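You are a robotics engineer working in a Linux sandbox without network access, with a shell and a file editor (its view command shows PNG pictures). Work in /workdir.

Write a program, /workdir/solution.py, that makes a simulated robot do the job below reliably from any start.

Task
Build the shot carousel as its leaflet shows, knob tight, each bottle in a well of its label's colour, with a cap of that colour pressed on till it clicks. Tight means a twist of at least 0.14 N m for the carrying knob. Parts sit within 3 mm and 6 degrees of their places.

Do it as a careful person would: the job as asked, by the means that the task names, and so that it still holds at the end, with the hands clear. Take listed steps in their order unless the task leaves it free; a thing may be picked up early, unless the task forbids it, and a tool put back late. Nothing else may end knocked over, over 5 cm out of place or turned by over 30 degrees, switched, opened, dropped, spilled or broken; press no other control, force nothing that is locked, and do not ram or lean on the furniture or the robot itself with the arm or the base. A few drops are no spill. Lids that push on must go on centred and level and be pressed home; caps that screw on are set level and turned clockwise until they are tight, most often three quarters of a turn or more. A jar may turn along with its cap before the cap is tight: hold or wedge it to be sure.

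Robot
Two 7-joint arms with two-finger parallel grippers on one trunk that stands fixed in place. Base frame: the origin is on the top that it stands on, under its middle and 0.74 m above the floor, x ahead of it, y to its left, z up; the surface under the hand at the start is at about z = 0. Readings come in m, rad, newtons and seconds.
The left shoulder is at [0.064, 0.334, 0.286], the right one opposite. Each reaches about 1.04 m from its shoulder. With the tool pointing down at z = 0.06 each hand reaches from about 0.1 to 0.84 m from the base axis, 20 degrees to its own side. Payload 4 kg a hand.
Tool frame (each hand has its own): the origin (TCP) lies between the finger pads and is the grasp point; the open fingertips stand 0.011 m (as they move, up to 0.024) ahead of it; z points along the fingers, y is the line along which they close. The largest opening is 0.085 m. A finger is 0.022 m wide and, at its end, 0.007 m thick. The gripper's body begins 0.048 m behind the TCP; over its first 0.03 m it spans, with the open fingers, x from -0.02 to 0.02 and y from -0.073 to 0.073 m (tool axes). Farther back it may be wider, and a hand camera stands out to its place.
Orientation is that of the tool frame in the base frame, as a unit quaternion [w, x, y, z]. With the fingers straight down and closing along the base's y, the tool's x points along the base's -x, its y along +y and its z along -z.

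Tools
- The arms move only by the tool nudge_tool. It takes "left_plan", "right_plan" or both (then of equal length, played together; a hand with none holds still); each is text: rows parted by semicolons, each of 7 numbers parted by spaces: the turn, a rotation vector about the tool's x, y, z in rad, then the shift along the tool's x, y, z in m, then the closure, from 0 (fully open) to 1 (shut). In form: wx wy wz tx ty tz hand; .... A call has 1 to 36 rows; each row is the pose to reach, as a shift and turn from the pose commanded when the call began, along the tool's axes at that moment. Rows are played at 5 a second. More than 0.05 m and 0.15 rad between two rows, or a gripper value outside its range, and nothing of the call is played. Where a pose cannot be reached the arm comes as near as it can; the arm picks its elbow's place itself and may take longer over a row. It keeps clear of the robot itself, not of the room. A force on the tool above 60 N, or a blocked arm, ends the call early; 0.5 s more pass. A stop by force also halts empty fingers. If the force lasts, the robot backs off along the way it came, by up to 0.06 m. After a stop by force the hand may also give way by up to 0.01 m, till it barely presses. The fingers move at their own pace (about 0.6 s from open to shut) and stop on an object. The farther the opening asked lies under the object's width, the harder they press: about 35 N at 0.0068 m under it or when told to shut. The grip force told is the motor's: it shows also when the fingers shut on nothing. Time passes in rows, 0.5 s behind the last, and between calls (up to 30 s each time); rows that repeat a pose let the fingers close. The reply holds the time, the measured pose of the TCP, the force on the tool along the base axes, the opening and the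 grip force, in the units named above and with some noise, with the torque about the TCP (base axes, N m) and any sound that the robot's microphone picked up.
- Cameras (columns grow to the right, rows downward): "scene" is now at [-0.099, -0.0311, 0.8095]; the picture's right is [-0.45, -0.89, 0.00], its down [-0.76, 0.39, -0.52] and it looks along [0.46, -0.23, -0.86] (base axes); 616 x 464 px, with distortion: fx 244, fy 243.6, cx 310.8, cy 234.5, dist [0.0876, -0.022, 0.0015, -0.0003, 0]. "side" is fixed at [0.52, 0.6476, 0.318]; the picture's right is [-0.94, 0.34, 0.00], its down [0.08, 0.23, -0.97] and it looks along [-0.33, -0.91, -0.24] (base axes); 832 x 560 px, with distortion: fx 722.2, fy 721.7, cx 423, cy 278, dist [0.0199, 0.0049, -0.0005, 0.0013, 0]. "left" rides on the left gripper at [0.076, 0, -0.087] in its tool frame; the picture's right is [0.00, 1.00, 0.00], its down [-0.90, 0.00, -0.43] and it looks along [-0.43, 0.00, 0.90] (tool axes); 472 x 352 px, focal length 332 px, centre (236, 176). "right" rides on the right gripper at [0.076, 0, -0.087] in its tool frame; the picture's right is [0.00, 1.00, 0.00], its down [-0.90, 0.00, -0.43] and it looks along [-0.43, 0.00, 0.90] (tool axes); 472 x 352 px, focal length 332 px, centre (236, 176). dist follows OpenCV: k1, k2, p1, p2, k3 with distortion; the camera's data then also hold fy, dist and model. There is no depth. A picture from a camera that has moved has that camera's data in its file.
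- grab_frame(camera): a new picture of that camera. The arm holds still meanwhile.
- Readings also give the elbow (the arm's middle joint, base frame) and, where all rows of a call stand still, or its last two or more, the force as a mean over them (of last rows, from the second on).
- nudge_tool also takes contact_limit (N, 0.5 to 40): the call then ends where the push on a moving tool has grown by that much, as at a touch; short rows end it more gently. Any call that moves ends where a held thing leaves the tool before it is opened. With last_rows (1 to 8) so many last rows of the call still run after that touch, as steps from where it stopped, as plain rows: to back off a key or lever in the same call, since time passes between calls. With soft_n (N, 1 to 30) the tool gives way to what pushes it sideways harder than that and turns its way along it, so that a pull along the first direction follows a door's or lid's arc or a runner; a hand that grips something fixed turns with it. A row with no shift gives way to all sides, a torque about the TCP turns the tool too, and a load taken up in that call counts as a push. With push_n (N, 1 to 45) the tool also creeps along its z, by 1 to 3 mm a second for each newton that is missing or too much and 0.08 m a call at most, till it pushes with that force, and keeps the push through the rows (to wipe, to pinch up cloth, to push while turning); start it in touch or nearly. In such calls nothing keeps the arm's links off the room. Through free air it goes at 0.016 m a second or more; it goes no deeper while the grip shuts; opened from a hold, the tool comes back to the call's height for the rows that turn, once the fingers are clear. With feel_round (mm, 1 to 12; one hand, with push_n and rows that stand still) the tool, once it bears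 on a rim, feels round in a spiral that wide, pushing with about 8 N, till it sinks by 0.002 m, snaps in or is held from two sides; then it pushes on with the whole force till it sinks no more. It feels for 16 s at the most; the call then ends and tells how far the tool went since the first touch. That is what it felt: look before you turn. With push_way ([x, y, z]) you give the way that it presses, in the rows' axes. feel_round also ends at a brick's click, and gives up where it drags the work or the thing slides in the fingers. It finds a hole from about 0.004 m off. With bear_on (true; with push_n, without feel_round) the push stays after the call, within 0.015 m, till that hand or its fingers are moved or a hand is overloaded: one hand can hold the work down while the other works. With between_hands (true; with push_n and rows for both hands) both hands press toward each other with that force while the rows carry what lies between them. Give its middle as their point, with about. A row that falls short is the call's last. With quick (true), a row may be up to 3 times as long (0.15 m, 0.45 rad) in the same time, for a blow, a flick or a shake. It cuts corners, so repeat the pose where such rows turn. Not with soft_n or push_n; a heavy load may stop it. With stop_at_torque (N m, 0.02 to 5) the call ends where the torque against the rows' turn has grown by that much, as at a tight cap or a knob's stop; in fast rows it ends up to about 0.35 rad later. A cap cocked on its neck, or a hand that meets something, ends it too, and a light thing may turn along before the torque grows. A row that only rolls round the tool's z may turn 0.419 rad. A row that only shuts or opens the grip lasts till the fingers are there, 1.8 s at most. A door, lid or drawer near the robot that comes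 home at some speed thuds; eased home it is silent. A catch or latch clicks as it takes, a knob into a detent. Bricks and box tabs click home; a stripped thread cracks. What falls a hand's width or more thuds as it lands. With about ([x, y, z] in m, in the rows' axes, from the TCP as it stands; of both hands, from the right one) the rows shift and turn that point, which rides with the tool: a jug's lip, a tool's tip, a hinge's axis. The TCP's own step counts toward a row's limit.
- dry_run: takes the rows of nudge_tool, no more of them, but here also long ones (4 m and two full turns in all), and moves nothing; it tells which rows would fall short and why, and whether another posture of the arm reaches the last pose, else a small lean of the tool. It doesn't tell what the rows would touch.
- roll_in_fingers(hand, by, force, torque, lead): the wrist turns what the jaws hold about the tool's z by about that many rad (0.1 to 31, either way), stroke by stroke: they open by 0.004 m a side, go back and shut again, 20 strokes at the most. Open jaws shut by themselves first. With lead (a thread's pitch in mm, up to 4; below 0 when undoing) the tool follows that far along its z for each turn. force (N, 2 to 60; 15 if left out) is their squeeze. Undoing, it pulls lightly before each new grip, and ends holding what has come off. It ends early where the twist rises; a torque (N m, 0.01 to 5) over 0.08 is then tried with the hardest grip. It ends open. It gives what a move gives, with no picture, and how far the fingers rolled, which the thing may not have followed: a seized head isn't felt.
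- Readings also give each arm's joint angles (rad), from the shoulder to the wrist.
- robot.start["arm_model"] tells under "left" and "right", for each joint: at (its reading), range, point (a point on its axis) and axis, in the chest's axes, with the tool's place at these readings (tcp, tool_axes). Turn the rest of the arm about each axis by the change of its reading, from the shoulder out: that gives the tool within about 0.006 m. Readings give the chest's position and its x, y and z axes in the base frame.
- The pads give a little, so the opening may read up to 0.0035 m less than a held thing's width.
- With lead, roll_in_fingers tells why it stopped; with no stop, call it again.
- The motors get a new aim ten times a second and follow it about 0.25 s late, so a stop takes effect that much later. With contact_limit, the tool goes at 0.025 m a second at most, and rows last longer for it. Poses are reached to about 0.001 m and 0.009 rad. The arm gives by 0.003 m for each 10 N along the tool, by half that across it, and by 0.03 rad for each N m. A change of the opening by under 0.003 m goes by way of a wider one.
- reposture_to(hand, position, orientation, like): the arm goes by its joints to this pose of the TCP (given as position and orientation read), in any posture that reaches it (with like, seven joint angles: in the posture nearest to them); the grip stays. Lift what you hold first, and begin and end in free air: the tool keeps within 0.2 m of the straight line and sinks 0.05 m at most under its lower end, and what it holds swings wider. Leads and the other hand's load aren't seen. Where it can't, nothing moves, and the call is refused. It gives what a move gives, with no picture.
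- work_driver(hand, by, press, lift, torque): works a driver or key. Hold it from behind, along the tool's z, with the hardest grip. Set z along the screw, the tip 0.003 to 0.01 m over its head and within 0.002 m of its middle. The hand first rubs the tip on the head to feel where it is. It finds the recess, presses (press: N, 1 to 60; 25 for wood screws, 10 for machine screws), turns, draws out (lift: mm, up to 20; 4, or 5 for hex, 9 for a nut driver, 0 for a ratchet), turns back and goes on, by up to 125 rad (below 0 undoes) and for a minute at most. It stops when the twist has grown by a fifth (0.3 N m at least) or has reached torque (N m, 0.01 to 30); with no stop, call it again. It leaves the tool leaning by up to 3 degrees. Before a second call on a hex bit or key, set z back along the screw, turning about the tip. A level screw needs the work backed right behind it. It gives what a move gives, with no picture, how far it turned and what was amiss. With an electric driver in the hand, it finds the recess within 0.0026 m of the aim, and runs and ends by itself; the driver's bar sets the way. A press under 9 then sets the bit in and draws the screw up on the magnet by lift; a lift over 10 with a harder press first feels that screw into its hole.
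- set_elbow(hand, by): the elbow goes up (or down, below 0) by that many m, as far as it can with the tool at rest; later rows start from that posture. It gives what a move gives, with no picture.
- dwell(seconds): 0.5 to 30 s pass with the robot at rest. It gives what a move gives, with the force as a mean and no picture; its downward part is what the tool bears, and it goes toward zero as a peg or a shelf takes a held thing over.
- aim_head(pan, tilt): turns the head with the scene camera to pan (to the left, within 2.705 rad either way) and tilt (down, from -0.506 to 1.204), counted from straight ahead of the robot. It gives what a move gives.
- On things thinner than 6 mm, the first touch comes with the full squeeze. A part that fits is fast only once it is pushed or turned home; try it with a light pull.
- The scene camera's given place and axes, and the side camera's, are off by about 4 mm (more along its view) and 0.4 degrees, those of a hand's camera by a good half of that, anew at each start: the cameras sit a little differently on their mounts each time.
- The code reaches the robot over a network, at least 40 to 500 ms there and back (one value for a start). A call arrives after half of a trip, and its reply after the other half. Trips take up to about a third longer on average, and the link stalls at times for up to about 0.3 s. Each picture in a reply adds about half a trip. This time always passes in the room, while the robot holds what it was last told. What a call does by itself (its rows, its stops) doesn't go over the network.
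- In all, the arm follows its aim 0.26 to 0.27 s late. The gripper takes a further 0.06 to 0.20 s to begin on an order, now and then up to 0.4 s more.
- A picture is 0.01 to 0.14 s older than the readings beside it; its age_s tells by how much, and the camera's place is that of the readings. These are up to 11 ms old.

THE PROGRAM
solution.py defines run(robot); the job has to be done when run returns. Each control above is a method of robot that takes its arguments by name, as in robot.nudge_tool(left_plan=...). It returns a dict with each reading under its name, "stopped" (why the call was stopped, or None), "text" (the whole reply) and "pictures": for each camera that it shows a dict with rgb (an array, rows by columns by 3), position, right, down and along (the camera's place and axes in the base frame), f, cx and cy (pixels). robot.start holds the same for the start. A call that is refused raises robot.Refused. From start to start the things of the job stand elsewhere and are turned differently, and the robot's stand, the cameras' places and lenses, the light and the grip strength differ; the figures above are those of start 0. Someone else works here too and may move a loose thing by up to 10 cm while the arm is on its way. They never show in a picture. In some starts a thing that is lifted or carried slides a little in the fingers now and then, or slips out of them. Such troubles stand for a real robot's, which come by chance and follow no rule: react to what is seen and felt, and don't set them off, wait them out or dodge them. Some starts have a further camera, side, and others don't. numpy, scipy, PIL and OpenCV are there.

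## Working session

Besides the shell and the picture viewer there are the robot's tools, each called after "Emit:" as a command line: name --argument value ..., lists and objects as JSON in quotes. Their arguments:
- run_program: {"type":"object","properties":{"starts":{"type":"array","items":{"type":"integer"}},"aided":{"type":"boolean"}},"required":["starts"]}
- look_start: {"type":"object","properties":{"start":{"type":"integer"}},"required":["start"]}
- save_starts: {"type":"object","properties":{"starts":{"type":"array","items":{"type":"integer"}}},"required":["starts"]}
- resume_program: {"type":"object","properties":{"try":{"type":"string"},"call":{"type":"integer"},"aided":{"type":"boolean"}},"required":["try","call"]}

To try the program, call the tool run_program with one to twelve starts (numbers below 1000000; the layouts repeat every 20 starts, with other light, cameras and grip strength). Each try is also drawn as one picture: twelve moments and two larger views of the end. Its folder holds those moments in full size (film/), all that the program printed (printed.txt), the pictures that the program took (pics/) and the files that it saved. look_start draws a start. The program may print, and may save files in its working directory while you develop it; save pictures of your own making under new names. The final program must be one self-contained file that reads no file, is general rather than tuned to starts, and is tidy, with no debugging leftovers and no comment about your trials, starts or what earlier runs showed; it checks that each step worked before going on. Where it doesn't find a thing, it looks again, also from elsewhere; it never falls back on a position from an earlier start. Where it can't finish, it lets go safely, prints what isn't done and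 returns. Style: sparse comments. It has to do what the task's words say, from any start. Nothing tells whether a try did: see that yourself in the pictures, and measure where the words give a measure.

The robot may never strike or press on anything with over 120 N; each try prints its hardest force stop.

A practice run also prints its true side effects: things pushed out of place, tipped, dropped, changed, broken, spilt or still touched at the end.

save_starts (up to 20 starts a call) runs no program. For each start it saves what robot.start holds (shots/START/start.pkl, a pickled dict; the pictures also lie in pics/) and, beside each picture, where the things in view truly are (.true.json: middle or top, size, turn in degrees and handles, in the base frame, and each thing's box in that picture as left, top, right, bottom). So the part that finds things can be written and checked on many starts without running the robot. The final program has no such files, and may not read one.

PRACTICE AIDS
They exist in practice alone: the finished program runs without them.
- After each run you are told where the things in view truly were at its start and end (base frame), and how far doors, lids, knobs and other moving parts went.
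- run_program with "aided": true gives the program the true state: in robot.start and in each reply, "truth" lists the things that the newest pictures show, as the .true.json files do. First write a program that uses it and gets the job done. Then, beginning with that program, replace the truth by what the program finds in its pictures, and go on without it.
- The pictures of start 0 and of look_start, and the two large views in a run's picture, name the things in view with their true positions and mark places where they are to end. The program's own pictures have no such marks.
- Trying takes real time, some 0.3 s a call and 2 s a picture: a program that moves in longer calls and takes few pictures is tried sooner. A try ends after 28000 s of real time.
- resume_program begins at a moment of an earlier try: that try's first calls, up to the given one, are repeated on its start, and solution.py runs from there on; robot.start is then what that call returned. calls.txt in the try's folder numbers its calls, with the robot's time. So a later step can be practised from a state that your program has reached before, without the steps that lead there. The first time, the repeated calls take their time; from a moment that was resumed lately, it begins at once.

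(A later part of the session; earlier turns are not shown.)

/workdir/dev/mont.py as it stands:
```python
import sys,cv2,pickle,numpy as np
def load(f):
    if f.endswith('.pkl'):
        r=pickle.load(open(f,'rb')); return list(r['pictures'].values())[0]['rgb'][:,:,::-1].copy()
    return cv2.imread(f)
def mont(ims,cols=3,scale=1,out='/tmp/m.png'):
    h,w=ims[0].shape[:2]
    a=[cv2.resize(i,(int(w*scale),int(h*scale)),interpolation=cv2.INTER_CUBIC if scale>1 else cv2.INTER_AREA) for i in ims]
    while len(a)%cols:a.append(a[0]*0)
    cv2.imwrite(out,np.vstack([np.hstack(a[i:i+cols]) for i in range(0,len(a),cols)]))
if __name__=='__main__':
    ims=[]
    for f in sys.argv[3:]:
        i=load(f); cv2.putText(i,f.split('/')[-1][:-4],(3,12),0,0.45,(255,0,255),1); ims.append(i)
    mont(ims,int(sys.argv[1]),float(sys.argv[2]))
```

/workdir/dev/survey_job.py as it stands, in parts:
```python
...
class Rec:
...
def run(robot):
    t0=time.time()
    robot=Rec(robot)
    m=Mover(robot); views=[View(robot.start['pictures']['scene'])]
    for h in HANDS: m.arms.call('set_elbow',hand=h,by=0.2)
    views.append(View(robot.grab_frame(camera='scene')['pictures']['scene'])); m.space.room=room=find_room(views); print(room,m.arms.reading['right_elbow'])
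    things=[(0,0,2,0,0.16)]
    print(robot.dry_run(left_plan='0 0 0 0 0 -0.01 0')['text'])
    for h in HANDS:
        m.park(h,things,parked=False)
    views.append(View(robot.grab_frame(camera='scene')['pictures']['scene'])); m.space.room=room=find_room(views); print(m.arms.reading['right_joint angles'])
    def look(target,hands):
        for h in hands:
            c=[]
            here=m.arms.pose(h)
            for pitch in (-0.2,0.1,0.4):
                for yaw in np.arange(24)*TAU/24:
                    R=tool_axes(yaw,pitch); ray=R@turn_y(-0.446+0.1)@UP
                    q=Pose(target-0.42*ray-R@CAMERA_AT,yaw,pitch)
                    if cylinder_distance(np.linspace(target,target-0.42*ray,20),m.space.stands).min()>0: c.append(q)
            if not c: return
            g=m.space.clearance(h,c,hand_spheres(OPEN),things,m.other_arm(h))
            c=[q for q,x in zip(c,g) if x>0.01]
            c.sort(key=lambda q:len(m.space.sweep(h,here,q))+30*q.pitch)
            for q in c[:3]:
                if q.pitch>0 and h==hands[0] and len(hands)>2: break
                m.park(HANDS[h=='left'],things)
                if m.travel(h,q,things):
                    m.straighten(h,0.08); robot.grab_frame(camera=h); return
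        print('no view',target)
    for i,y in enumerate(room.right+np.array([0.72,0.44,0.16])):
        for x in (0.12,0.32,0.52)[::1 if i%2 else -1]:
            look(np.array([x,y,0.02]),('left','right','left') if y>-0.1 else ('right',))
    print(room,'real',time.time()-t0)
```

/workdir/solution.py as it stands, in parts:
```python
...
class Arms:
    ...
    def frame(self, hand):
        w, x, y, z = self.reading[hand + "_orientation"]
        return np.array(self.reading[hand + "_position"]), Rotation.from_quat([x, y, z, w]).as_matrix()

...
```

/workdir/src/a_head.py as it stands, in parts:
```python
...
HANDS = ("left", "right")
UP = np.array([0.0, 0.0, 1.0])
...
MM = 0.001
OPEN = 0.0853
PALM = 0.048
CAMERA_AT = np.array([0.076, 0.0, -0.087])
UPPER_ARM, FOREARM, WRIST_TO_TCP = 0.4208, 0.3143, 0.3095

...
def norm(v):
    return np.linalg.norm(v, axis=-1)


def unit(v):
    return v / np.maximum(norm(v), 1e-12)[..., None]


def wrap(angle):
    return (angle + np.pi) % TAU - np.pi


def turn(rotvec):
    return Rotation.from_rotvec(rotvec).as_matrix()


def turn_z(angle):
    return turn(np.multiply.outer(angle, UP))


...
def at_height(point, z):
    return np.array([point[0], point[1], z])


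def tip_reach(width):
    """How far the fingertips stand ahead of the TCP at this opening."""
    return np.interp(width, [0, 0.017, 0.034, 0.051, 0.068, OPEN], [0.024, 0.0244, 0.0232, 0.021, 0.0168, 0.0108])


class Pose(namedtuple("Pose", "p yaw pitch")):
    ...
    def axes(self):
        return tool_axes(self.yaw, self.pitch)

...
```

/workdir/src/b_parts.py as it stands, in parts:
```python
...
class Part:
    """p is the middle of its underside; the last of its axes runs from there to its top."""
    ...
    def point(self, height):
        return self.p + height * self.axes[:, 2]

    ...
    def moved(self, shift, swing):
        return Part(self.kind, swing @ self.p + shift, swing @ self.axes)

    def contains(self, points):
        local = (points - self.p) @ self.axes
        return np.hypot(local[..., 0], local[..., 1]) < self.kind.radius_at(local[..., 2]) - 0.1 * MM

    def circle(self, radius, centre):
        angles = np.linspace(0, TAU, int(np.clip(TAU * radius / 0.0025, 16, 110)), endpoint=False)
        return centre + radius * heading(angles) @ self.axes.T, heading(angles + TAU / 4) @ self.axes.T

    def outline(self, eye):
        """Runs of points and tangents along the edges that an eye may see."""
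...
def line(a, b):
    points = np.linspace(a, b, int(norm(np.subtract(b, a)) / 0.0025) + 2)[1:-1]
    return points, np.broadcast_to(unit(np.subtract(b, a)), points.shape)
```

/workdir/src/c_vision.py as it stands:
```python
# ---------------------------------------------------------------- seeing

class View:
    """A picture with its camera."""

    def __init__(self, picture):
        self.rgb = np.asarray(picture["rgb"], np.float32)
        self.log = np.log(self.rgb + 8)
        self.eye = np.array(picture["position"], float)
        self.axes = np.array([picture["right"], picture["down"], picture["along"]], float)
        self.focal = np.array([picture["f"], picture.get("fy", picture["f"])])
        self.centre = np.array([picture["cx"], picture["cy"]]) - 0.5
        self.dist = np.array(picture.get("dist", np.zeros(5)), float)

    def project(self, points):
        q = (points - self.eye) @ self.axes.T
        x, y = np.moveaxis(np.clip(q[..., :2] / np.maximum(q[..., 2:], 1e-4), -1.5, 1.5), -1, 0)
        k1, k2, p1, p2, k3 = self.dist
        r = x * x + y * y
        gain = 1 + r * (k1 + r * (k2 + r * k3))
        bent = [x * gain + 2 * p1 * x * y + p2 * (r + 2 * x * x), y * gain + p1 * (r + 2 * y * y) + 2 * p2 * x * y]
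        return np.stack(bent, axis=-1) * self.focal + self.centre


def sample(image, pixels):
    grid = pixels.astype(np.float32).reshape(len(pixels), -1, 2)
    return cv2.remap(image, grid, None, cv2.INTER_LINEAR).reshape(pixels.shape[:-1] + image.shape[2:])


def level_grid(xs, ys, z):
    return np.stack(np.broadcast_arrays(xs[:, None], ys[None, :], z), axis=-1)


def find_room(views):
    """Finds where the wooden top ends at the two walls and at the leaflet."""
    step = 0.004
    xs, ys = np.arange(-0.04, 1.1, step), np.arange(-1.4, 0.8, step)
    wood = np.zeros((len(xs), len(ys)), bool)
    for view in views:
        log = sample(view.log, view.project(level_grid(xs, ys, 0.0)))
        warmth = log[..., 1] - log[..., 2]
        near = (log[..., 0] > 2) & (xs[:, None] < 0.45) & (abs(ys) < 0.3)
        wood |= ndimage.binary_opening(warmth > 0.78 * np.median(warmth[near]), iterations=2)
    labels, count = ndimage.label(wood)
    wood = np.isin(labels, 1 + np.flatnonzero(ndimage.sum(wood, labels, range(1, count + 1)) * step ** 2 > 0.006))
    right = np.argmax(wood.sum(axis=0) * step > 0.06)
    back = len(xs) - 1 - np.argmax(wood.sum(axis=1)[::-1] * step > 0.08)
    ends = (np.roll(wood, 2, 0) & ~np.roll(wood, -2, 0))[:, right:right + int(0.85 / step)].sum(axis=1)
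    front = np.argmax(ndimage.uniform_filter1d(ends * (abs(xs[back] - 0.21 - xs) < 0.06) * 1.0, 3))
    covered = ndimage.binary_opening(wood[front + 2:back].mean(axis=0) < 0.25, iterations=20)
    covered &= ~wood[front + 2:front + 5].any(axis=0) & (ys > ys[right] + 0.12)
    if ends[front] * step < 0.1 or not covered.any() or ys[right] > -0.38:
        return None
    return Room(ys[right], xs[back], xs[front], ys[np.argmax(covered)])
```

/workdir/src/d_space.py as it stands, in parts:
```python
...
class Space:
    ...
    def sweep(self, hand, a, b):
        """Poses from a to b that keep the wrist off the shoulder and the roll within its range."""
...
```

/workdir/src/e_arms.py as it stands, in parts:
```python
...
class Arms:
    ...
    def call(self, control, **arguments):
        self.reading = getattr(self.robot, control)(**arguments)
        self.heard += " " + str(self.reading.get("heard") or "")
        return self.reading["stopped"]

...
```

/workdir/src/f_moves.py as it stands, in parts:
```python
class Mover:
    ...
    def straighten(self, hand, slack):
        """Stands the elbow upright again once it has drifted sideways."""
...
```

```bash
cd /workdir && python3 - <<'E'
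s=open('src/c_vision.py').read()
room=s[s.index("def find_room"):]
head='''# ---------------------------------------------------------------- seeing

def sample(image, pixels):
    grid = pixels.astype(np.float32).reshape(len(pixels), -1, 2)
    return cv2.remap(image, grid, None, cv2.INTER_LINEAR).reshape(pixels.shape[:-1] + image.shape[2:])


def level_grid(xs, ys, z):
    return np.stack(np.broadcast_arrays(xs[:, None], ys[None, :], z), axis=-1)


def edge_field(image):
    """Cosine and sine of twice the edge normal's angle, fading where the contrast is faint."""
    gx, gy = (cv2.Scharr(image, cv2.CV_32F, *order, scale=1 / 32) for order in ((1, 0), (0, 1)))
    xx, yy, xy = (np.einsum("ijk,ijk->ij", a, b) for a, b in ((gx, gx), (gy, gy), (gx, gy)))
    strongest = cv2.dilate(xx + yy, np.ones((3, 3)))
    return np.dstack([xx - yy, 2 * xy]) / (0.5 * (xx + yy + strongest) + 12)[..., None]


def doubled(normals):
    x, y = np.moveaxis(normals, -1, 0)
    return np.stack([x * x - y * y, 2 * x * y], axis=-1)


class View:
    """A picture with its camera."""

    def __init__(self, picture):
        rgb = np.asarray(picture["rgb"], np.float32)
        self.log = np.log(rgb + 8)
        mix = np.array([[0.3, 0.55, 0.15], [1.2, -1.2, 0], [0.45, 0.45, -0.9]], np.float32)
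        self.tones = cv2.GaussianBlur(rgb @ mix.T, (0, 0), 0.7)
        self.edges = edge_field(self.tones)
        self.eye = np.array(picture["position"], float)
        self.axes = np.array([picture["right"], picture["down"], picture["along"]], float)
        self.focal = np.array([picture["f"], picture.get("fy", picture["f"])])
        self.centre = np.array([picture["cx"], picture["cy"]]) - 0.5
        self.dist = np.array(picture.get("dist", np.zeros(5)), float)

    def project(self, points):
        q = (points - self.eye) @ self.axes.T
        flat = np.clip(q[..., :2] / np.maximum(q[..., 2:], 1e-4), -1.5, 1.5)
        if self.dist.any():
            x, y = np.moveaxis(flat, -1, 0)
            k1, k2, p1, p2, k3 = self.dist
            r = x * x + y * y
            gain = 1 + r * (k1 + r * (k2 + r * k3))
            flat = np.stack([x * gain + 2 * p1 * x * y + p2 * (r + 2 * x * x),
                             y * gain + p1 * (r + 2 * y * y) + 2 * p2 * x * y], axis=-1)
        return flat * self.focal + self.centre


class HandView(View):
    """A picture from a gripper; mount is the camera's place and axes in the tool frame."""

    def __init__(self, picture, tool, width, mount):
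        super().__init__(picture)
        self.tool, self.width = tool, width
        self.eye = tool[0] + tool[1] @ mount[0]
        self.axes = mount[1] @ tool[1].T
        self.fingers = np.zeros(self.log.shape[:2], np.float32)
        for side in (-1, 1):
            for sections in FINGER_SHAPE:
                corners = [(x, side * (width / 2 + out), tip_reach(width) - back)
                           for back, half, *outs in sections for x in (-half, half) for out in outs]
                pixels = self.project(tool[0] + np.array(corners) @ tool[1].T)
                cv2.fillConvexPoly(self.fingers, cv2.convexHull(pixels.round().astype(np.int32)), 1)
        self.fingers = cv2.dilate(self.fingers, np.ones((5, 5)))

    def shows(self, points, parts):
        """Which points are in the picture, with neither a finger nor one of the parts before them."""
        pixels = self.project(points)
        seen = ((pixels > 3) & (pixels < np.array(self.fingers.shape[::-1]) - 4)).all(axis=-1)
        seen &= (sample(self.fingers, pixels) < 0.5) | (abs((points - self.tool[0]) @ self.tool[1][:, 1]) < self.width / 2)
        rays = unit(self.eye - points)
        for part in parts:
            size = np.hypot(part.kind.radius, part.kind.height / 2)
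            nearest = np.einsum("ij,ij->i", part.middle - points, rays)
            near = np.flatnonzero(seen & (norm(points + nearest[:, None] * rays - part.middle) < size))
            steps = np.maximum(nearest[near, None] - size, 0) + np.arange(0.001, 2 * size, 0.003)
            seen[near] = ~part.contains(points[near, None] + steps[..., None] * rays[near, None]).any(axis=1)
        return seen


def slide(direction, reach):
    return np.r_[np.multiply(direction, reach), 0, 0, 0]


def spin(axis, pivot, reach):
    return reach * np.r_[np.cross(pivot, axis), axis]


def level_slides(reach):
    return [slide([1, 0, 0], reach), slide([0, 1, 0], reach)]


class Contour:
    """Model edges laid over a picture. Freedoms are slides and spins, scaled to how far they may go."""

    def __init__(self, view, runs, parts, freedoms):
        points, tangents = (np.vstack(v) for v in zip(*runs))
        seen = view.shows(points, parts)
        self.view, self.freedoms, self.count = view, np.array(freedoms), seen.sum()
        self.run = np.repeat(range(len(runs)), [len(run[0]) for run in runs])[seen]
        points, tangents = points[seen], tangents[seen]
        self.pixels = view.project(points)
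        self.normals = unit(view.project(points + 1e-4 * tangents) - self.pixels)[:, ::-1] * [1, -1]
        self.flow = np.array([view.project(points + 0.01 * (f[:3] + np.cross(f[3:], points))) - self.pixels for f in freedoms]) * 100

    def motion(self, amounts):
        twist = amounts @ self.freedoms
        return turn(twist[3:] / 2) @ twist[:3], turn(twist[3:])

    def search(self):
        sizes = np.sqrt((self.flow ** 2).sum(axis=2).mean(axis=1))
        ticks = [np.arange(-n, n + 1) / max(n, 1) for n in np.minimum(sizes / 1.2, 14 if len(sizes) < 3 else 7).round()]
        grid = np.stack(np.meshgrid(*ticks), axis=-1).reshape(-1, len(ticks))
        some = slice(None, None, 1 + self.count // 250)
        field_ = sample(self.view.edges, self.pixels[some] + np.tensordot(grid, self.flow[:, some], 1))
        scores = np.einsum("gij,ij->g", field_, doubled(self.normals[some])) / field_.shape[1]
        return self.motion(grid[np.argmax(scores - 0.02 * norm(grid))])

    def matches(self, window):
        """Offset to the picture's edge along each normal, and how much that edge counts."""
        offsets = np.arange(-window - 1, window + 1.01, 0.5)
        tones = sample(self.view.tones, self.pixels[:, None] + offsets[:, None] * self.normals[:, None])
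        slope = norm(tones[:, 2:] - tones[:, :-2])
        peaks = (slope[:, 1:-1] >= slope[:, :-2]) & (slope[:, 1:-1] > slope[:, 2:])
        best = np.argmax(peaks * slope[:, 1:-1] * np.exp(-(offsets[2:-2] / window) ** 2), axis=1)
        before, at, after = (slope[np.arange(self.count), best + i] for i in range(3))
        found = offsets[best + 2] + np.clip(0.25 * (after - before) / np.maximum(2 * at - before - after, 1e-6), -0.25, 0.25)
        agreement = (sample(self.view.edges, self.pixels + found[:, None] * self.normals) * doubled(self.normals)).sum(axis=1)
        return found, np.maximum(agreement, 0) * peaks.any(axis=1)

    def step(self, window):
        found, weight = self.matches(window)
        slopes = (self.flow * self.normals).sum(axis=2).T
        amounts = np.zeros(len(self.freedoms))
        for scale in (window, 1.0, 0.6):
            weighted = slopes.T * weight / (1 + ((found - slopes @ amounts) / scale) ** 2)
            amounts = np.linalg.solve(weighted @ slopes + 4 * np.eye(len(amounts)), weighted @ found)
        return self.motion(amounts)

    def support(self):
        found, weight = self.matches(2)
        return np.mean(weight * np.exp(-(found / 1.3) ** 2))


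def fit(view, parts, freedoms, others=()):
    """Moves the parts as one onto their edges. Returns them, and what share of their edges was seen, or None if hidden."""
    for window in (None, 3, 2, 0):
        contour = Contour(view, [run for part in parts for run in part.outline(view.eye)], [*parts, *others], freedoms)
        if contour.count < 20:
            return parts, None
        if window == 0:
            return parts, contour.support()
        motion = contour.step(window) if window else contour.search()
        parts = [part.moved(*motion) for part in parts]


def find_mount(picture, width):
    """Finds how a hand's camera really sits, from the edges of the finger pads."""
    mount = CAMERA_AT, CAMERA_AXES
    tip, runs = tip_reach(width), []
    for inner, outer in (np.array([0, PAD_THICK]) + width / 2) * [[-1], [1]]:
        runs += [line((x, y, tip - PAD_LONG), (x, y, tip)) for x, y in ((PAD_HALF, inner), (PAD_HALF, outer), (-PAD_HALF, inner))]
        runs += [line((PAD_HALF, inner, tip), corner) for corner in ((-PAD_HALF, inner, tip), (PAD_HALF, outer, tip))]
    for window in (None, None, 3, 2, 2):
        view = HandView(picture, (np.zeros(3), np.eye(3)), 1.0, mount)
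        contour = Contour(view, runs, [], [slide(axis, 0.005) for axis in mount[1]])
        shift, _ = contour.step(window) if window else contour.search()
        mount = mount[0] - shift, mount[1]
    return mount, contour


'''
open('src/c_vision.py','w').write(head+room)
s=open('src/a_head.py').read()
s=s.replace('''CAMERA_AT = np.array([0.076, 0.0, -0.087])
''','''PAD_HALF, PAD_THICK, PAD_LONG = 0.011, 0.0075, 0.0375
# Convex pieces of a finger, as sections: distance behind the tip, half width, inner and outer face.
FINGER_SHAPE = np.array([[(0, 11, 0, 8), (38, 11, 0, 8)], [(4, 8, 7, 11), (45, 8, 2, 20)], [(38, 15, 3, 22), (70, 20, 8, 45)]]) * MM
CAMERA_AT = np.array([0.076, 0.0, -0.087])
CAMERA_AXES = np.array([[0, 1, 0], [-0.90259, 0, -0.4305], [-0.4305, 0, 0.90259]])
''')
open('src/a_head.py','w').write(s)
E
cat > dev/build.sh <<'E'
#!/bin/bash
cd /workdir; cat src/[a-y]_*.py > dev/lib.py; cat dev/lib.py $1 > solution.py
E
chmod +x dev/build.sh; dev/build.sh dev/survey_job.py
cat > dev/u.py <<'E'
import sys,pickle,glob,json,time
sys.path.insert(0,'/workdir/dev')
from lib import *
from mont import mont
np.set_printoptions(suppress=True,precision=4,linewidth=170)
L=lambda f:pickle.load(open(f,'rb'))
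def toolof(r,h):
    if h+'_orientation' not in r:
        p=r['pictures'][h]; A=np.array([p['right'],p['down'],p['along']]); R=A.T@CAMERA_AXES
        R=Rotation.from_matrix(R).as_matrix()
        return p['position']-R@[0.0757,0,-0.0855],R
    w,x,y,z=r[h+'_orientation']; return np.array(r[h+'_position']),Rotation.from_quat([x,y,z,w]).as_matrix()
def draw(pic,pix,scale=2,col=(255,0,255),im=None):
    if im is None: im=cv2.resize(pic['rgb'][:,:,::-1].copy(),None,fx=scale,fy=scale,interpolation=cv2.INTER_CUBIC)
    for u in pix:
        cv2.circle(im,tuple((((u+0.5)*scale-0.5)*16).round().astype(int).tolist()),12,col,-1,cv2.LINE_AA,4)
    return im
E
cat > /tmp/t1.py <<'E'
from u import *
ims=[]
for s in (0,1,15):
  for h in HANDS:
    ms=[]
    for f in [f'/workdir/shots/{s}/start.pkl']+sorted(glob.glob(f'/workdir/runs/012_start{s}/g*.pkl')):
        r=L(f)
        if h not in r['pictures']: continue
        m,c=find_mount(r['pictures'][h],0.0853); ms.append(np.r_[m[0]*1000,c.support()])
        if 'shots' in f and s<2:
            v=HandView(r['pictures'][h],(np.zeros(3),np.eye(3)),0.0853,m)
            im=draw(r['pictures'][h],c.pixels,3); e=cv2.resize(v.fingers,None,fx=3,fy=3); im[(e>0.3)&(e<0.7)]=(255,255,0); ims.append(im[600:])
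            fo,w=c.matches(2); print('   res',np.array([np.median(fo[c.run==i]) for i in np.unique(c.run)]).round(2))
    print(s,h,len(ms),np.mean(ms,0),np.std(ms,0))
mont(ims[:3],1)
E
cd dev && python3 /tmp/t1.py 2>&1 || PYTHONPATH=/workdir/dev python3 /tmp/t1.py
```

```text
Traceback (most recent call last):
  File "/tmp/t1.py", line 1, in <module>
    from u import *
ModuleNotFoundError: No module named 'u'Traceback (most recent call last):
  File "/tmp/t1.py", line 1, in <module>
    from u import *
  File "/workdir/dev/u.py", line 3, in <module>
    from lib import *
  File "/workdir/dev/lib.py", line 5, in <module>
    import cv2
ModuleNotFoundError: No module named 'cv2'
```

View /tmp/m.png

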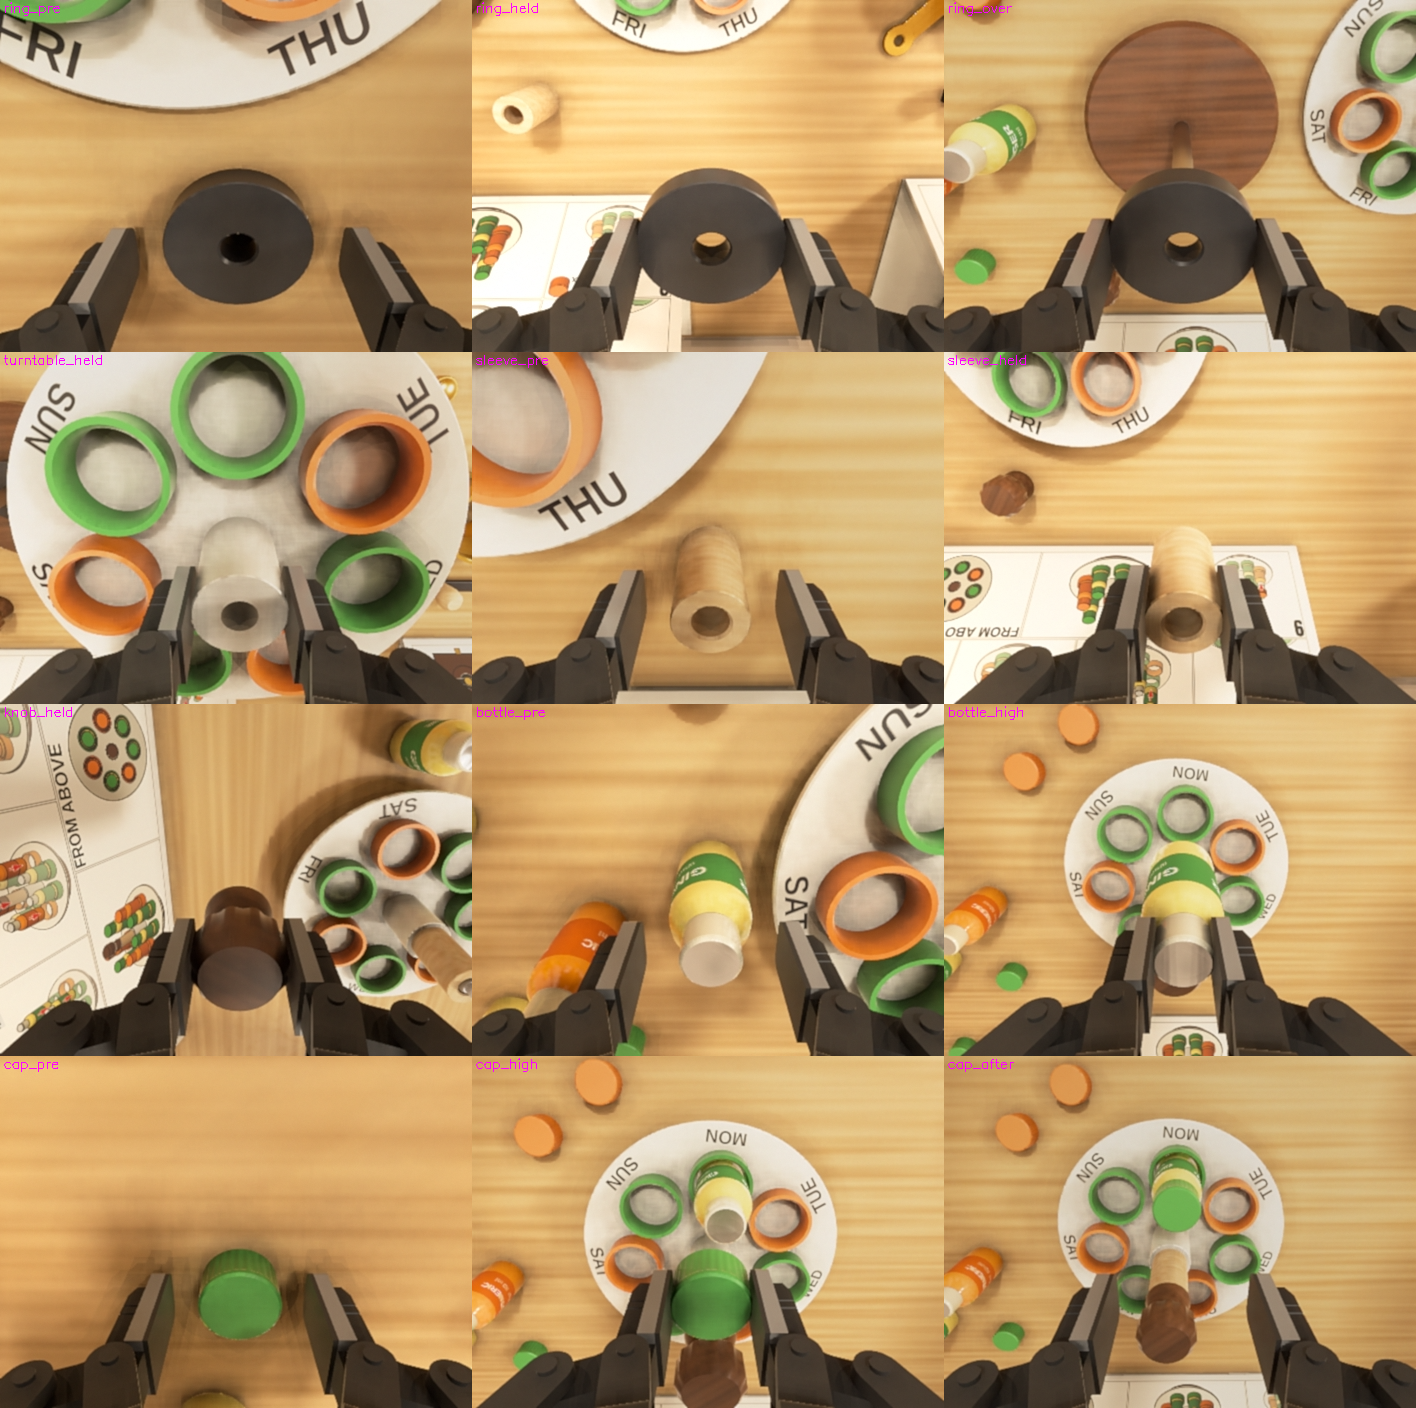

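```bash
cd /workdir && echo $PYTHONPATH; cat > /workdir/dev/py <<'E'
#!/bin/bash
cd /workdir; cat src/[a-y]_*.py > dev/lib.py; PYTHONPATH=$PYTHONPATH:/workdir/dev python3 "$@"
E
chmod +x dev/py; dev/py /tmp/t1.py
```

```text
   res [ 0.88 -1.31  1.09  0.   -0.69 -0.08 -0.19 -0.11 -0.16 -2.25]
0 left 4 [ 76.6642  -0.0596 -87.4189   0.398 ] [0.3105 0.0629 0.0844 0.0137]
   res [ 1.85 -0.29  1.58  0.2  -0.45 -1.51  0.27 -1.58  0.12  1.21]
0 right 7 [ 76.7991  -1.8031 -88.5118   0.4011] [1.9345 1.8813 2.9709 0.0169]
   res [-0.16  0.62  0.11  0.15 -0.09  0.13 -0.33 -0.17  0.19  0.6 ]
1 left 6 [ 75.1283  -2.4265 -85.445    0.4155] [2.2447 1.3369 2.4196 0.0262]
   res [ 1.49 -0.41  1.23 -0.    1.18 -1.71  0.12 -1.68 -0.35 -2.25]
1 right 5 [ 76.6197   0.8056 -89.6901   0.4087] [0.5092 0.0342 0.1205 0.0185]
15 left 1 [ 75.8828  -1.4904 -84.5806   0.3954] [0. 0. 0. 0.]
15 right 10 [ 75.2146  -0.0037 -87.1912   0.4084] [1.4938 1.0606 2.4399 0.0147]
```

View /tmp/m.png

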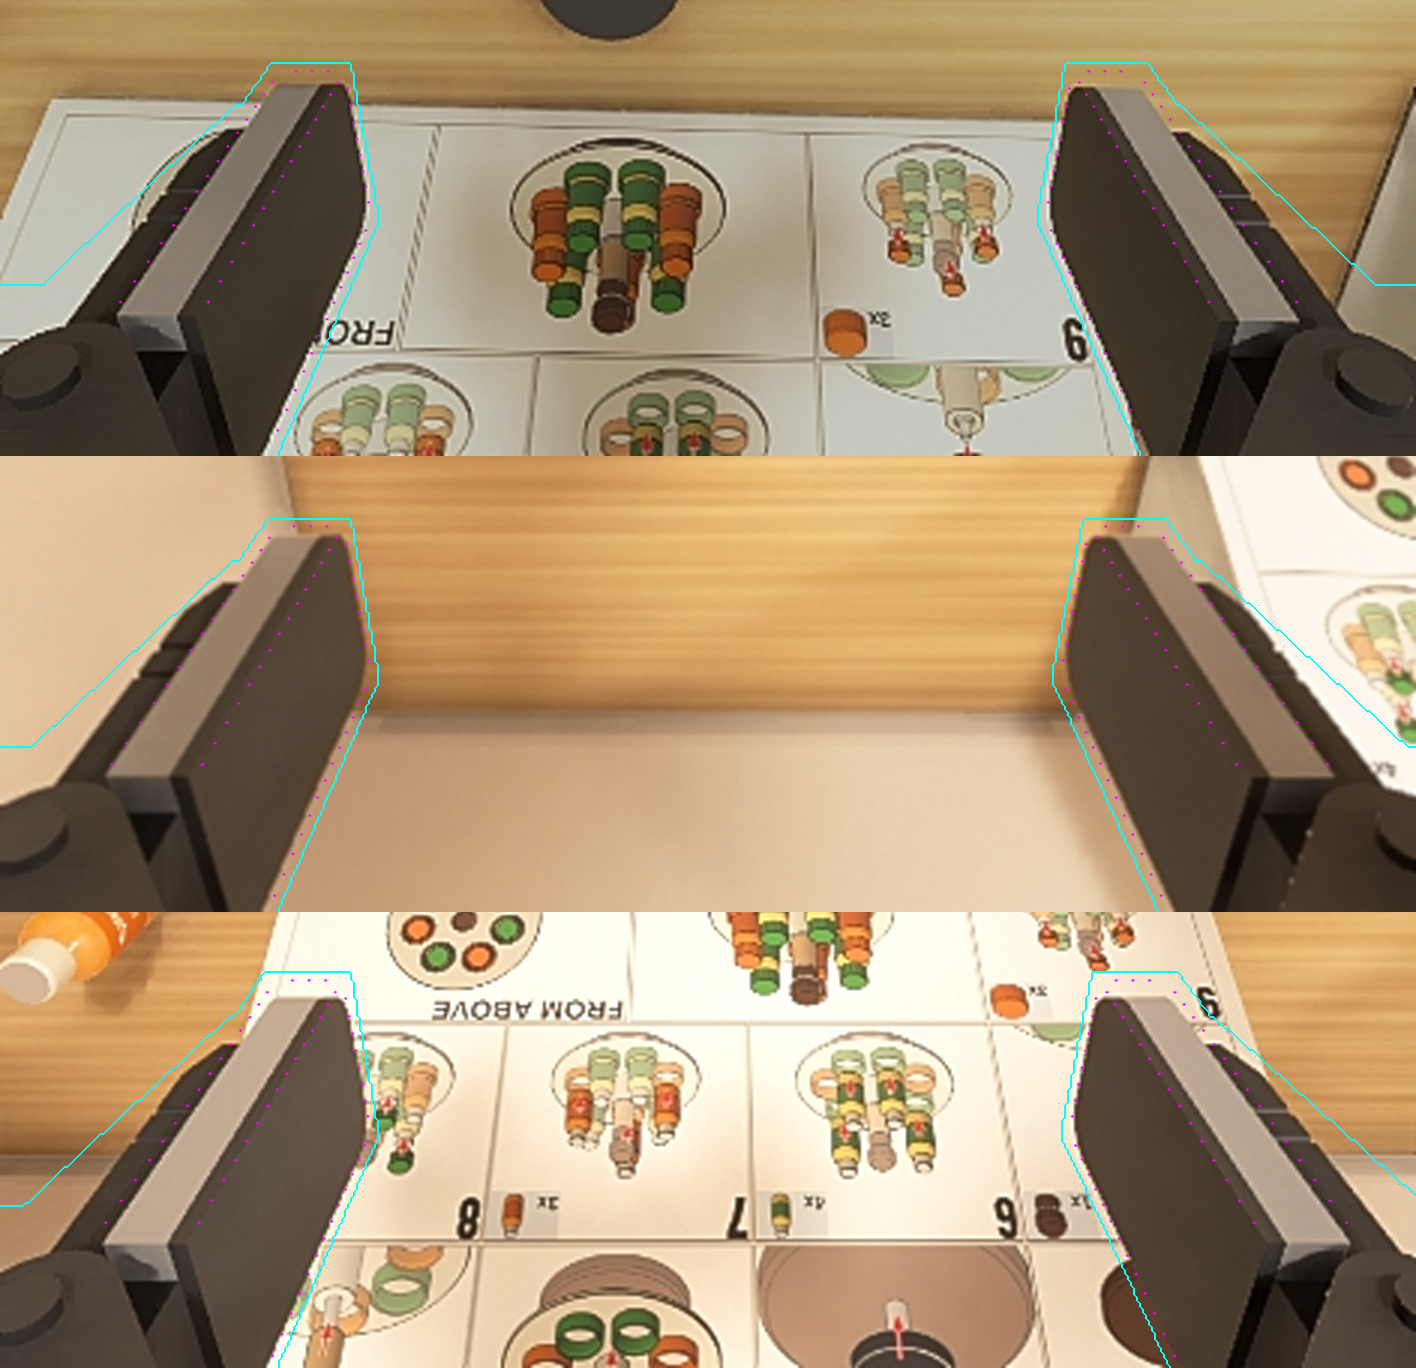

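```bash
cd /workdir && python3 - <<'E'
s=open('src/c_vision.py').read()
a=s.index("def find_mount"); b=s.index("def find_room")
s=s[:a]+'''def tints(view, part, others):
    """The colour seen on each painted band of the part."""
    found = []
    for radius, height, colour in part.kind.paint:
        points = part.circle(radius, part.point(height))[0]
        points = points[view.shows(points, [part, *others])]
        if len(points) >= 4:
            found.append((colour, np.median(sample(view.tint, view.project(points)), axis=0)))
    return found


'''+s[b:]
s=s.replace('''        self.fingers = cv2.dilate(self.fingers, np.ones((5, 5)))
''','''        self.fingers = cv2.dilate(self.fingers, np.ones((5, 5)))
        tint = self.log @ np.array([[0.3, 0.55, 0.15], [1, -1, 0], [0, 1, -1]], np.float32).T
        woody = (abs(tint[..., 1:] - [0.25, 0.46]) < [0.12, 0.17]).all(axis=-1) & (self.fingers == 0)
        self.wood = np.median(tint[woody], axis=0) if woody.mean() > 0.03 else np.array([5.2, 0.25, 0.46], np.float32)
        self.tint = tint - self.wood
''')
open('src/c_vision.py','w').write(s)
s=open('src/a_head.py').read()
s=s.replace("PAD_HALF, PAD_THICK, PAD_LONG = 0.011, 0.0075, 0.0375\n","").replace("[(4, 8, 7, 11), (45, 8, 2, 20)]","[(6, 8, 7, 13), (45, 8, 2, 15)]")
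open('src/a_head.py','w').write(s)
E
cat >> dev/u.py <<'E'
NAMES={'carousel foot':FOOT,'bearing ring':RING,'day turntable':TURNTABLE,'ginger shot bottle':BOTTLE['green'],'turmeric shot bottle':BOTTLE['orange'],'column sleeve':SLEEVE,'green shot cap':CAP['green'],'orange shot cap':CAP['orange'],'carrying knob':KNOB}
def truth_parts(truth):
    return [Part(NAMES[t['name']],at_height(t['centre'],t['foot_top_z'][0]),turn_z(np.radians(t['yaw']+(-90 if t['name']=='day turntable' else 0)))) for t in truth if t['name'] in NAMES]
NOM=(np.array([0.0757,0,-0.086]),CAMERA_AXES)
def hv(r,mount=NOM,width=None):
    h=[k for k in r['pictures'] if k in HANDS][0]
    v=HandView(r['pictures'][h],toolof(r,h),width or r.get(h+'_width',OPEN),mount if not isinstance(mount,dict) else mount[h]); v.hand=h; v.pic=r['pictures'][h]; return v
def handpk(d): return [r for r in map(L,sorted(glob.glob(d+'/g*.pkl'))) if set(r['pictures'])&set(HANDS)]
def overlay(v,parts,scale=2,others=()):
    im=draw(v.pic,[],scale)
    for p in parts:
        c=Contour(v,p.outline(v.eye),[*parts,*others],level_slides(1)); im=draw(v.pic,c.pixels,scale,im=im)
    return im
E
cat > /tmp/t2.py <<'E'
from u import *
ims=[];st={}
for s in (0,1,15):
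    rs=handpk(f'/workdir/runs/012_start{s}')
    print({t['name'] for r in rs for t in r['truth']}, [len(r['truth']) for r in rs])
    for r in rs:
        v=hv(r); T=truth_parts(r['truth']); out=[]
        for p in T:
            t=time.time()
            fr=level_slides(0.006)+([spin(UP,p.p,0.05)] if p.kind is TURNTABLE else [])
            (q,),sup=fit(v,[p],fr,[o for o in T if o is not p])
            if sup is None: continue
            out.append(q); st.setdefault(p.kind.name,[]).append([sup,*(q.p-p.p)[:2]*1000,time.time()-t])
            for c,x in tints(v,q,[o for o in T if o is not p]): st.setdefault(p.kind.name+':'+c,[]).append(x)
        if s==15: ims.append(overlay(v,out))
for k,x in sorted(st.items()): print(k,len(x),*np.percentile(x,[3,50,97],axis=0).T.round(2))
mont([ims[1],ims[4]],1)
E
dev/py /tmp/t2.py
```

```text
{'bearing ring', 'day turntable', 'ginger shot bottle', 'turmeric shot bottle', 'carousel foot', 'column sleeve', 'green shot cap', 'orange shot cap'} [16, 16, 16, 16, 16, 16, 16, 16, 16]
{'bearing ring', 'day turntable', 'ginger shot bottle', 'turmeric shot bottle', 'carousel foot', 'column sleeve', 'green shot cap', 'orange shot cap'} [16, 16, 16, 16, 16, 16, 16, 16, 16]
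{'bearing ring', 'day turntable', 'ginger shot bottle', 'turmeric shot bottle', 'carousel foot', 'column sleeve', 'green shot cap', 'orange shot cap'} [16, 16, 16, 16, 16, 16, 16, 16, 16]
bearing ring 11 [0.65 0.73 0.78] [-2.18 -0.47  1.55] [-2.91 -0.45  2.55] [0.01 0.01 0.01]
bearing ring:black 22 [-0.83 -0.75 -0.56] [-0.15 -0.11 -0.07] [-0.36 -0.32 -0.3 ]
foot 20 [0.24 0.51 0.6 ] [-2.14  0.95  5.8 ] [-3.43 -0.61  3.5 ] [0.01 0.01 0.01]
foot:brown 34 [-0.61 -0.42 -0.09] [-0.06  0.12  0.23] [-0.27 -0.15 -0.  ]
ginger bottle 45 [0.53 0.59 0.68] [-2.73  0.16  2.59] [-2.78  0.31  1.82] [0.01 0.01 0.01]
ginger bottle:foil 35 [-0.12  0.1   0.33] [-0.25 -0.12 -0.07] [-0.41 -0.28 -0.23]
ginger bottle:green 88 [-0.81 -0.57 -0.27] [-0.5  -0.25 -0.06] [0.16 0.36 0.48]
ginger bottle:yellow 41 [-0.1   0.01  0.17] [-0.14 -0.06  0.01] [0.09 0.25 0.35]
green cap 42 [0.73 0.77 0.85] [-2.92  0.42  2.13] [-2.45 -0.49  2.34] [0.   0.   0.01]
green cap:green 82 [-0.51 -0.15  0.1 ] [-0.67 -0.58 -0.41] [-0.07  0.23  0.33]
orange cap 21 [0.53 0.72 0.79] [-2.26 -0.82  1.74] [-2.1   0.15  2.52] [0. 0. 0.]
orange cap:orange 40 [-0.29  0.02  0.17] [-0.12  0.13  0.34] [-0.18  0.09  0.52]
sleeve 10 [0.53 0.62 0.69] [-2.73 -0.56  1.46] [-1.5   0.61  2.48] [0.   0.01 0.01]
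sleeve:pale 10 [0.1  0.17 0.25] [-0.18 -0.09 -0.06] [-0.19 -0.14 -0.09]
turmeric bottle 35 [0.56 0.63 0.73] [-2.45  0.01  1.76] [-2.84  0.11  2.65] [0.01 0.01 0.01]
turmeric bottle:foil 26 [-0.07  0.11  0.33] [-0.22 -0.12 -0.05] [-0.42 -0.28 -0.22]
turmeric bottle:orange 93 [-0.74 -0.44 -0.03] [0.1  0.4  0.57] [0.18 0.51 0.81]
turntable 12 [0.53 0.61 0.68] [-1.61 -0.2   1.25] [-2.5  -0.64  1.47] [0.01 0.02 0.03]
turntable:white 20 [0.16 0.25 0.33] [-0.22 -0.19 -0.13] [-0.41 -0.35 -0.27]
```

View /tmp/m.png

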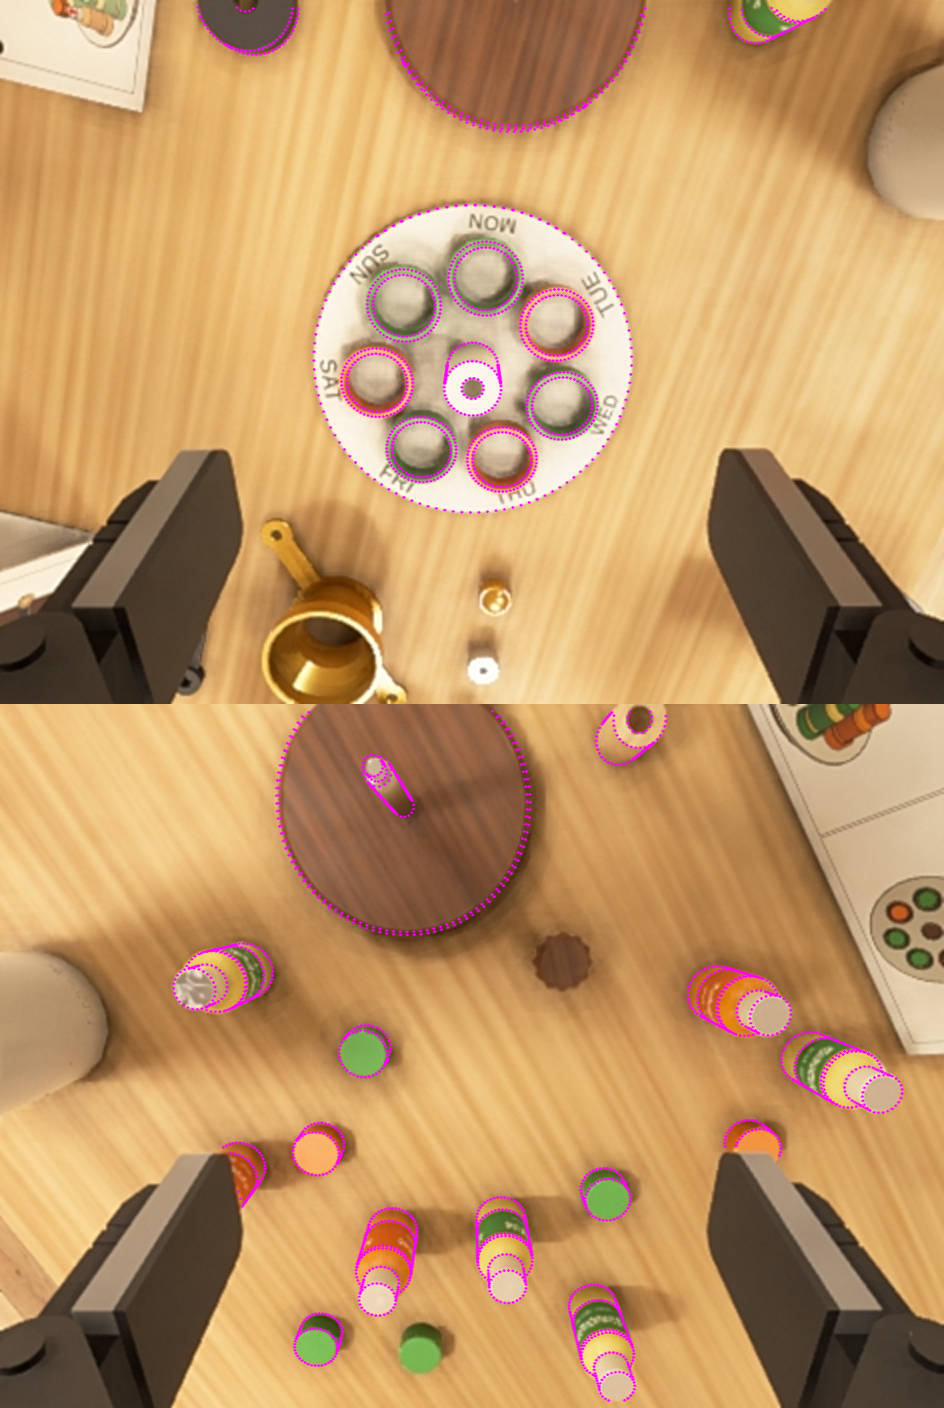

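```bash
cd /workdir && python3 - <<'E'
s=open('dev/survey_job.py').read()
s=s.replace("; print(room,m.arms.reading['right_elbow'])","").replace("    print(robot.dry_run(left_plan='0 0 0 0 0 -0.01 0')['text'])\n","").replace("; print(m.arms.reading['right_joint angles'])","")
s=s.replace("def look(target,hands):","def look(target,hands,D=0.42,want=None):").replace("0.42*ray","D*ray")
s=s.replace("c.sort(key=lambda q:len(m.space.sweep(h,here,q))+30*q.pitch)","c.sort(key=lambda q:len(m.space.sweep(h,here,q))+30*q.pitch if want is None else abs(wrap(q.yaw-want))+3*abs(q.pitch-0.1))")
s=s.replace("    print(room,'real',time.time()-t0)\n",'''    T={t['name']:np.array(t['centre']) for t in robot.last['truth'][::-1]} if 'truth' in robot.last else {}
    T.update({t['name']:np.array(t['centre']) for t in robot.start['truth']})
    things[:]=[(0,0,2,0,0.095),(*T['carousel foot'][:2],0.02,0,0.155),(0.3,T['day turntable'][1]+0.65,0.5,0,0.16)]
    for n,D,want in (('column sleeve',0.24,1),('orange shot cap',0.25,2),('turmeric shot bottle',0.22,3),('ginger shot bottle',0.22,4),('carousel foot',0.23,5),('carousel foot',0.23,3.5),('carousel foot',0.23,2),('day turntable',0.24,2.5),('day turntable',0.24,5),('bearing ring',0.25,4)):
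        look(T[n],('right','left') if T[n][1]<0.15 else ('left','right'),D,want)
    print('real',round(time.time()-t0))
''')
s=s.replace("m.straighten(h,0.08); robot.grab_frame(camera=h); return","m.straighten(h,0.08); a=m.arms.frame(h); m.arms.call('dwell',seconds=0.5); b=m.arms.frame(h); robot.grab_frame(camera=h); m.arms.call('dwell',seconds=0.5); c=m.arms.frame(h); open('creep.txt','a').write(' '.join(map(str,[*(b[0]-a[0]),*(c[0]-b[0]),*Rotation.from_matrix(a[1].T@b[1]).as_rotvec(),*Rotation.from_matrix(b[1].T@c[1]).as_rotvec()]))+'\\n'); return")
open('dev/survey_job.py','w').write(s)
E
dev/build.sh dev/survey_job.py
```

```text
(no output)
```

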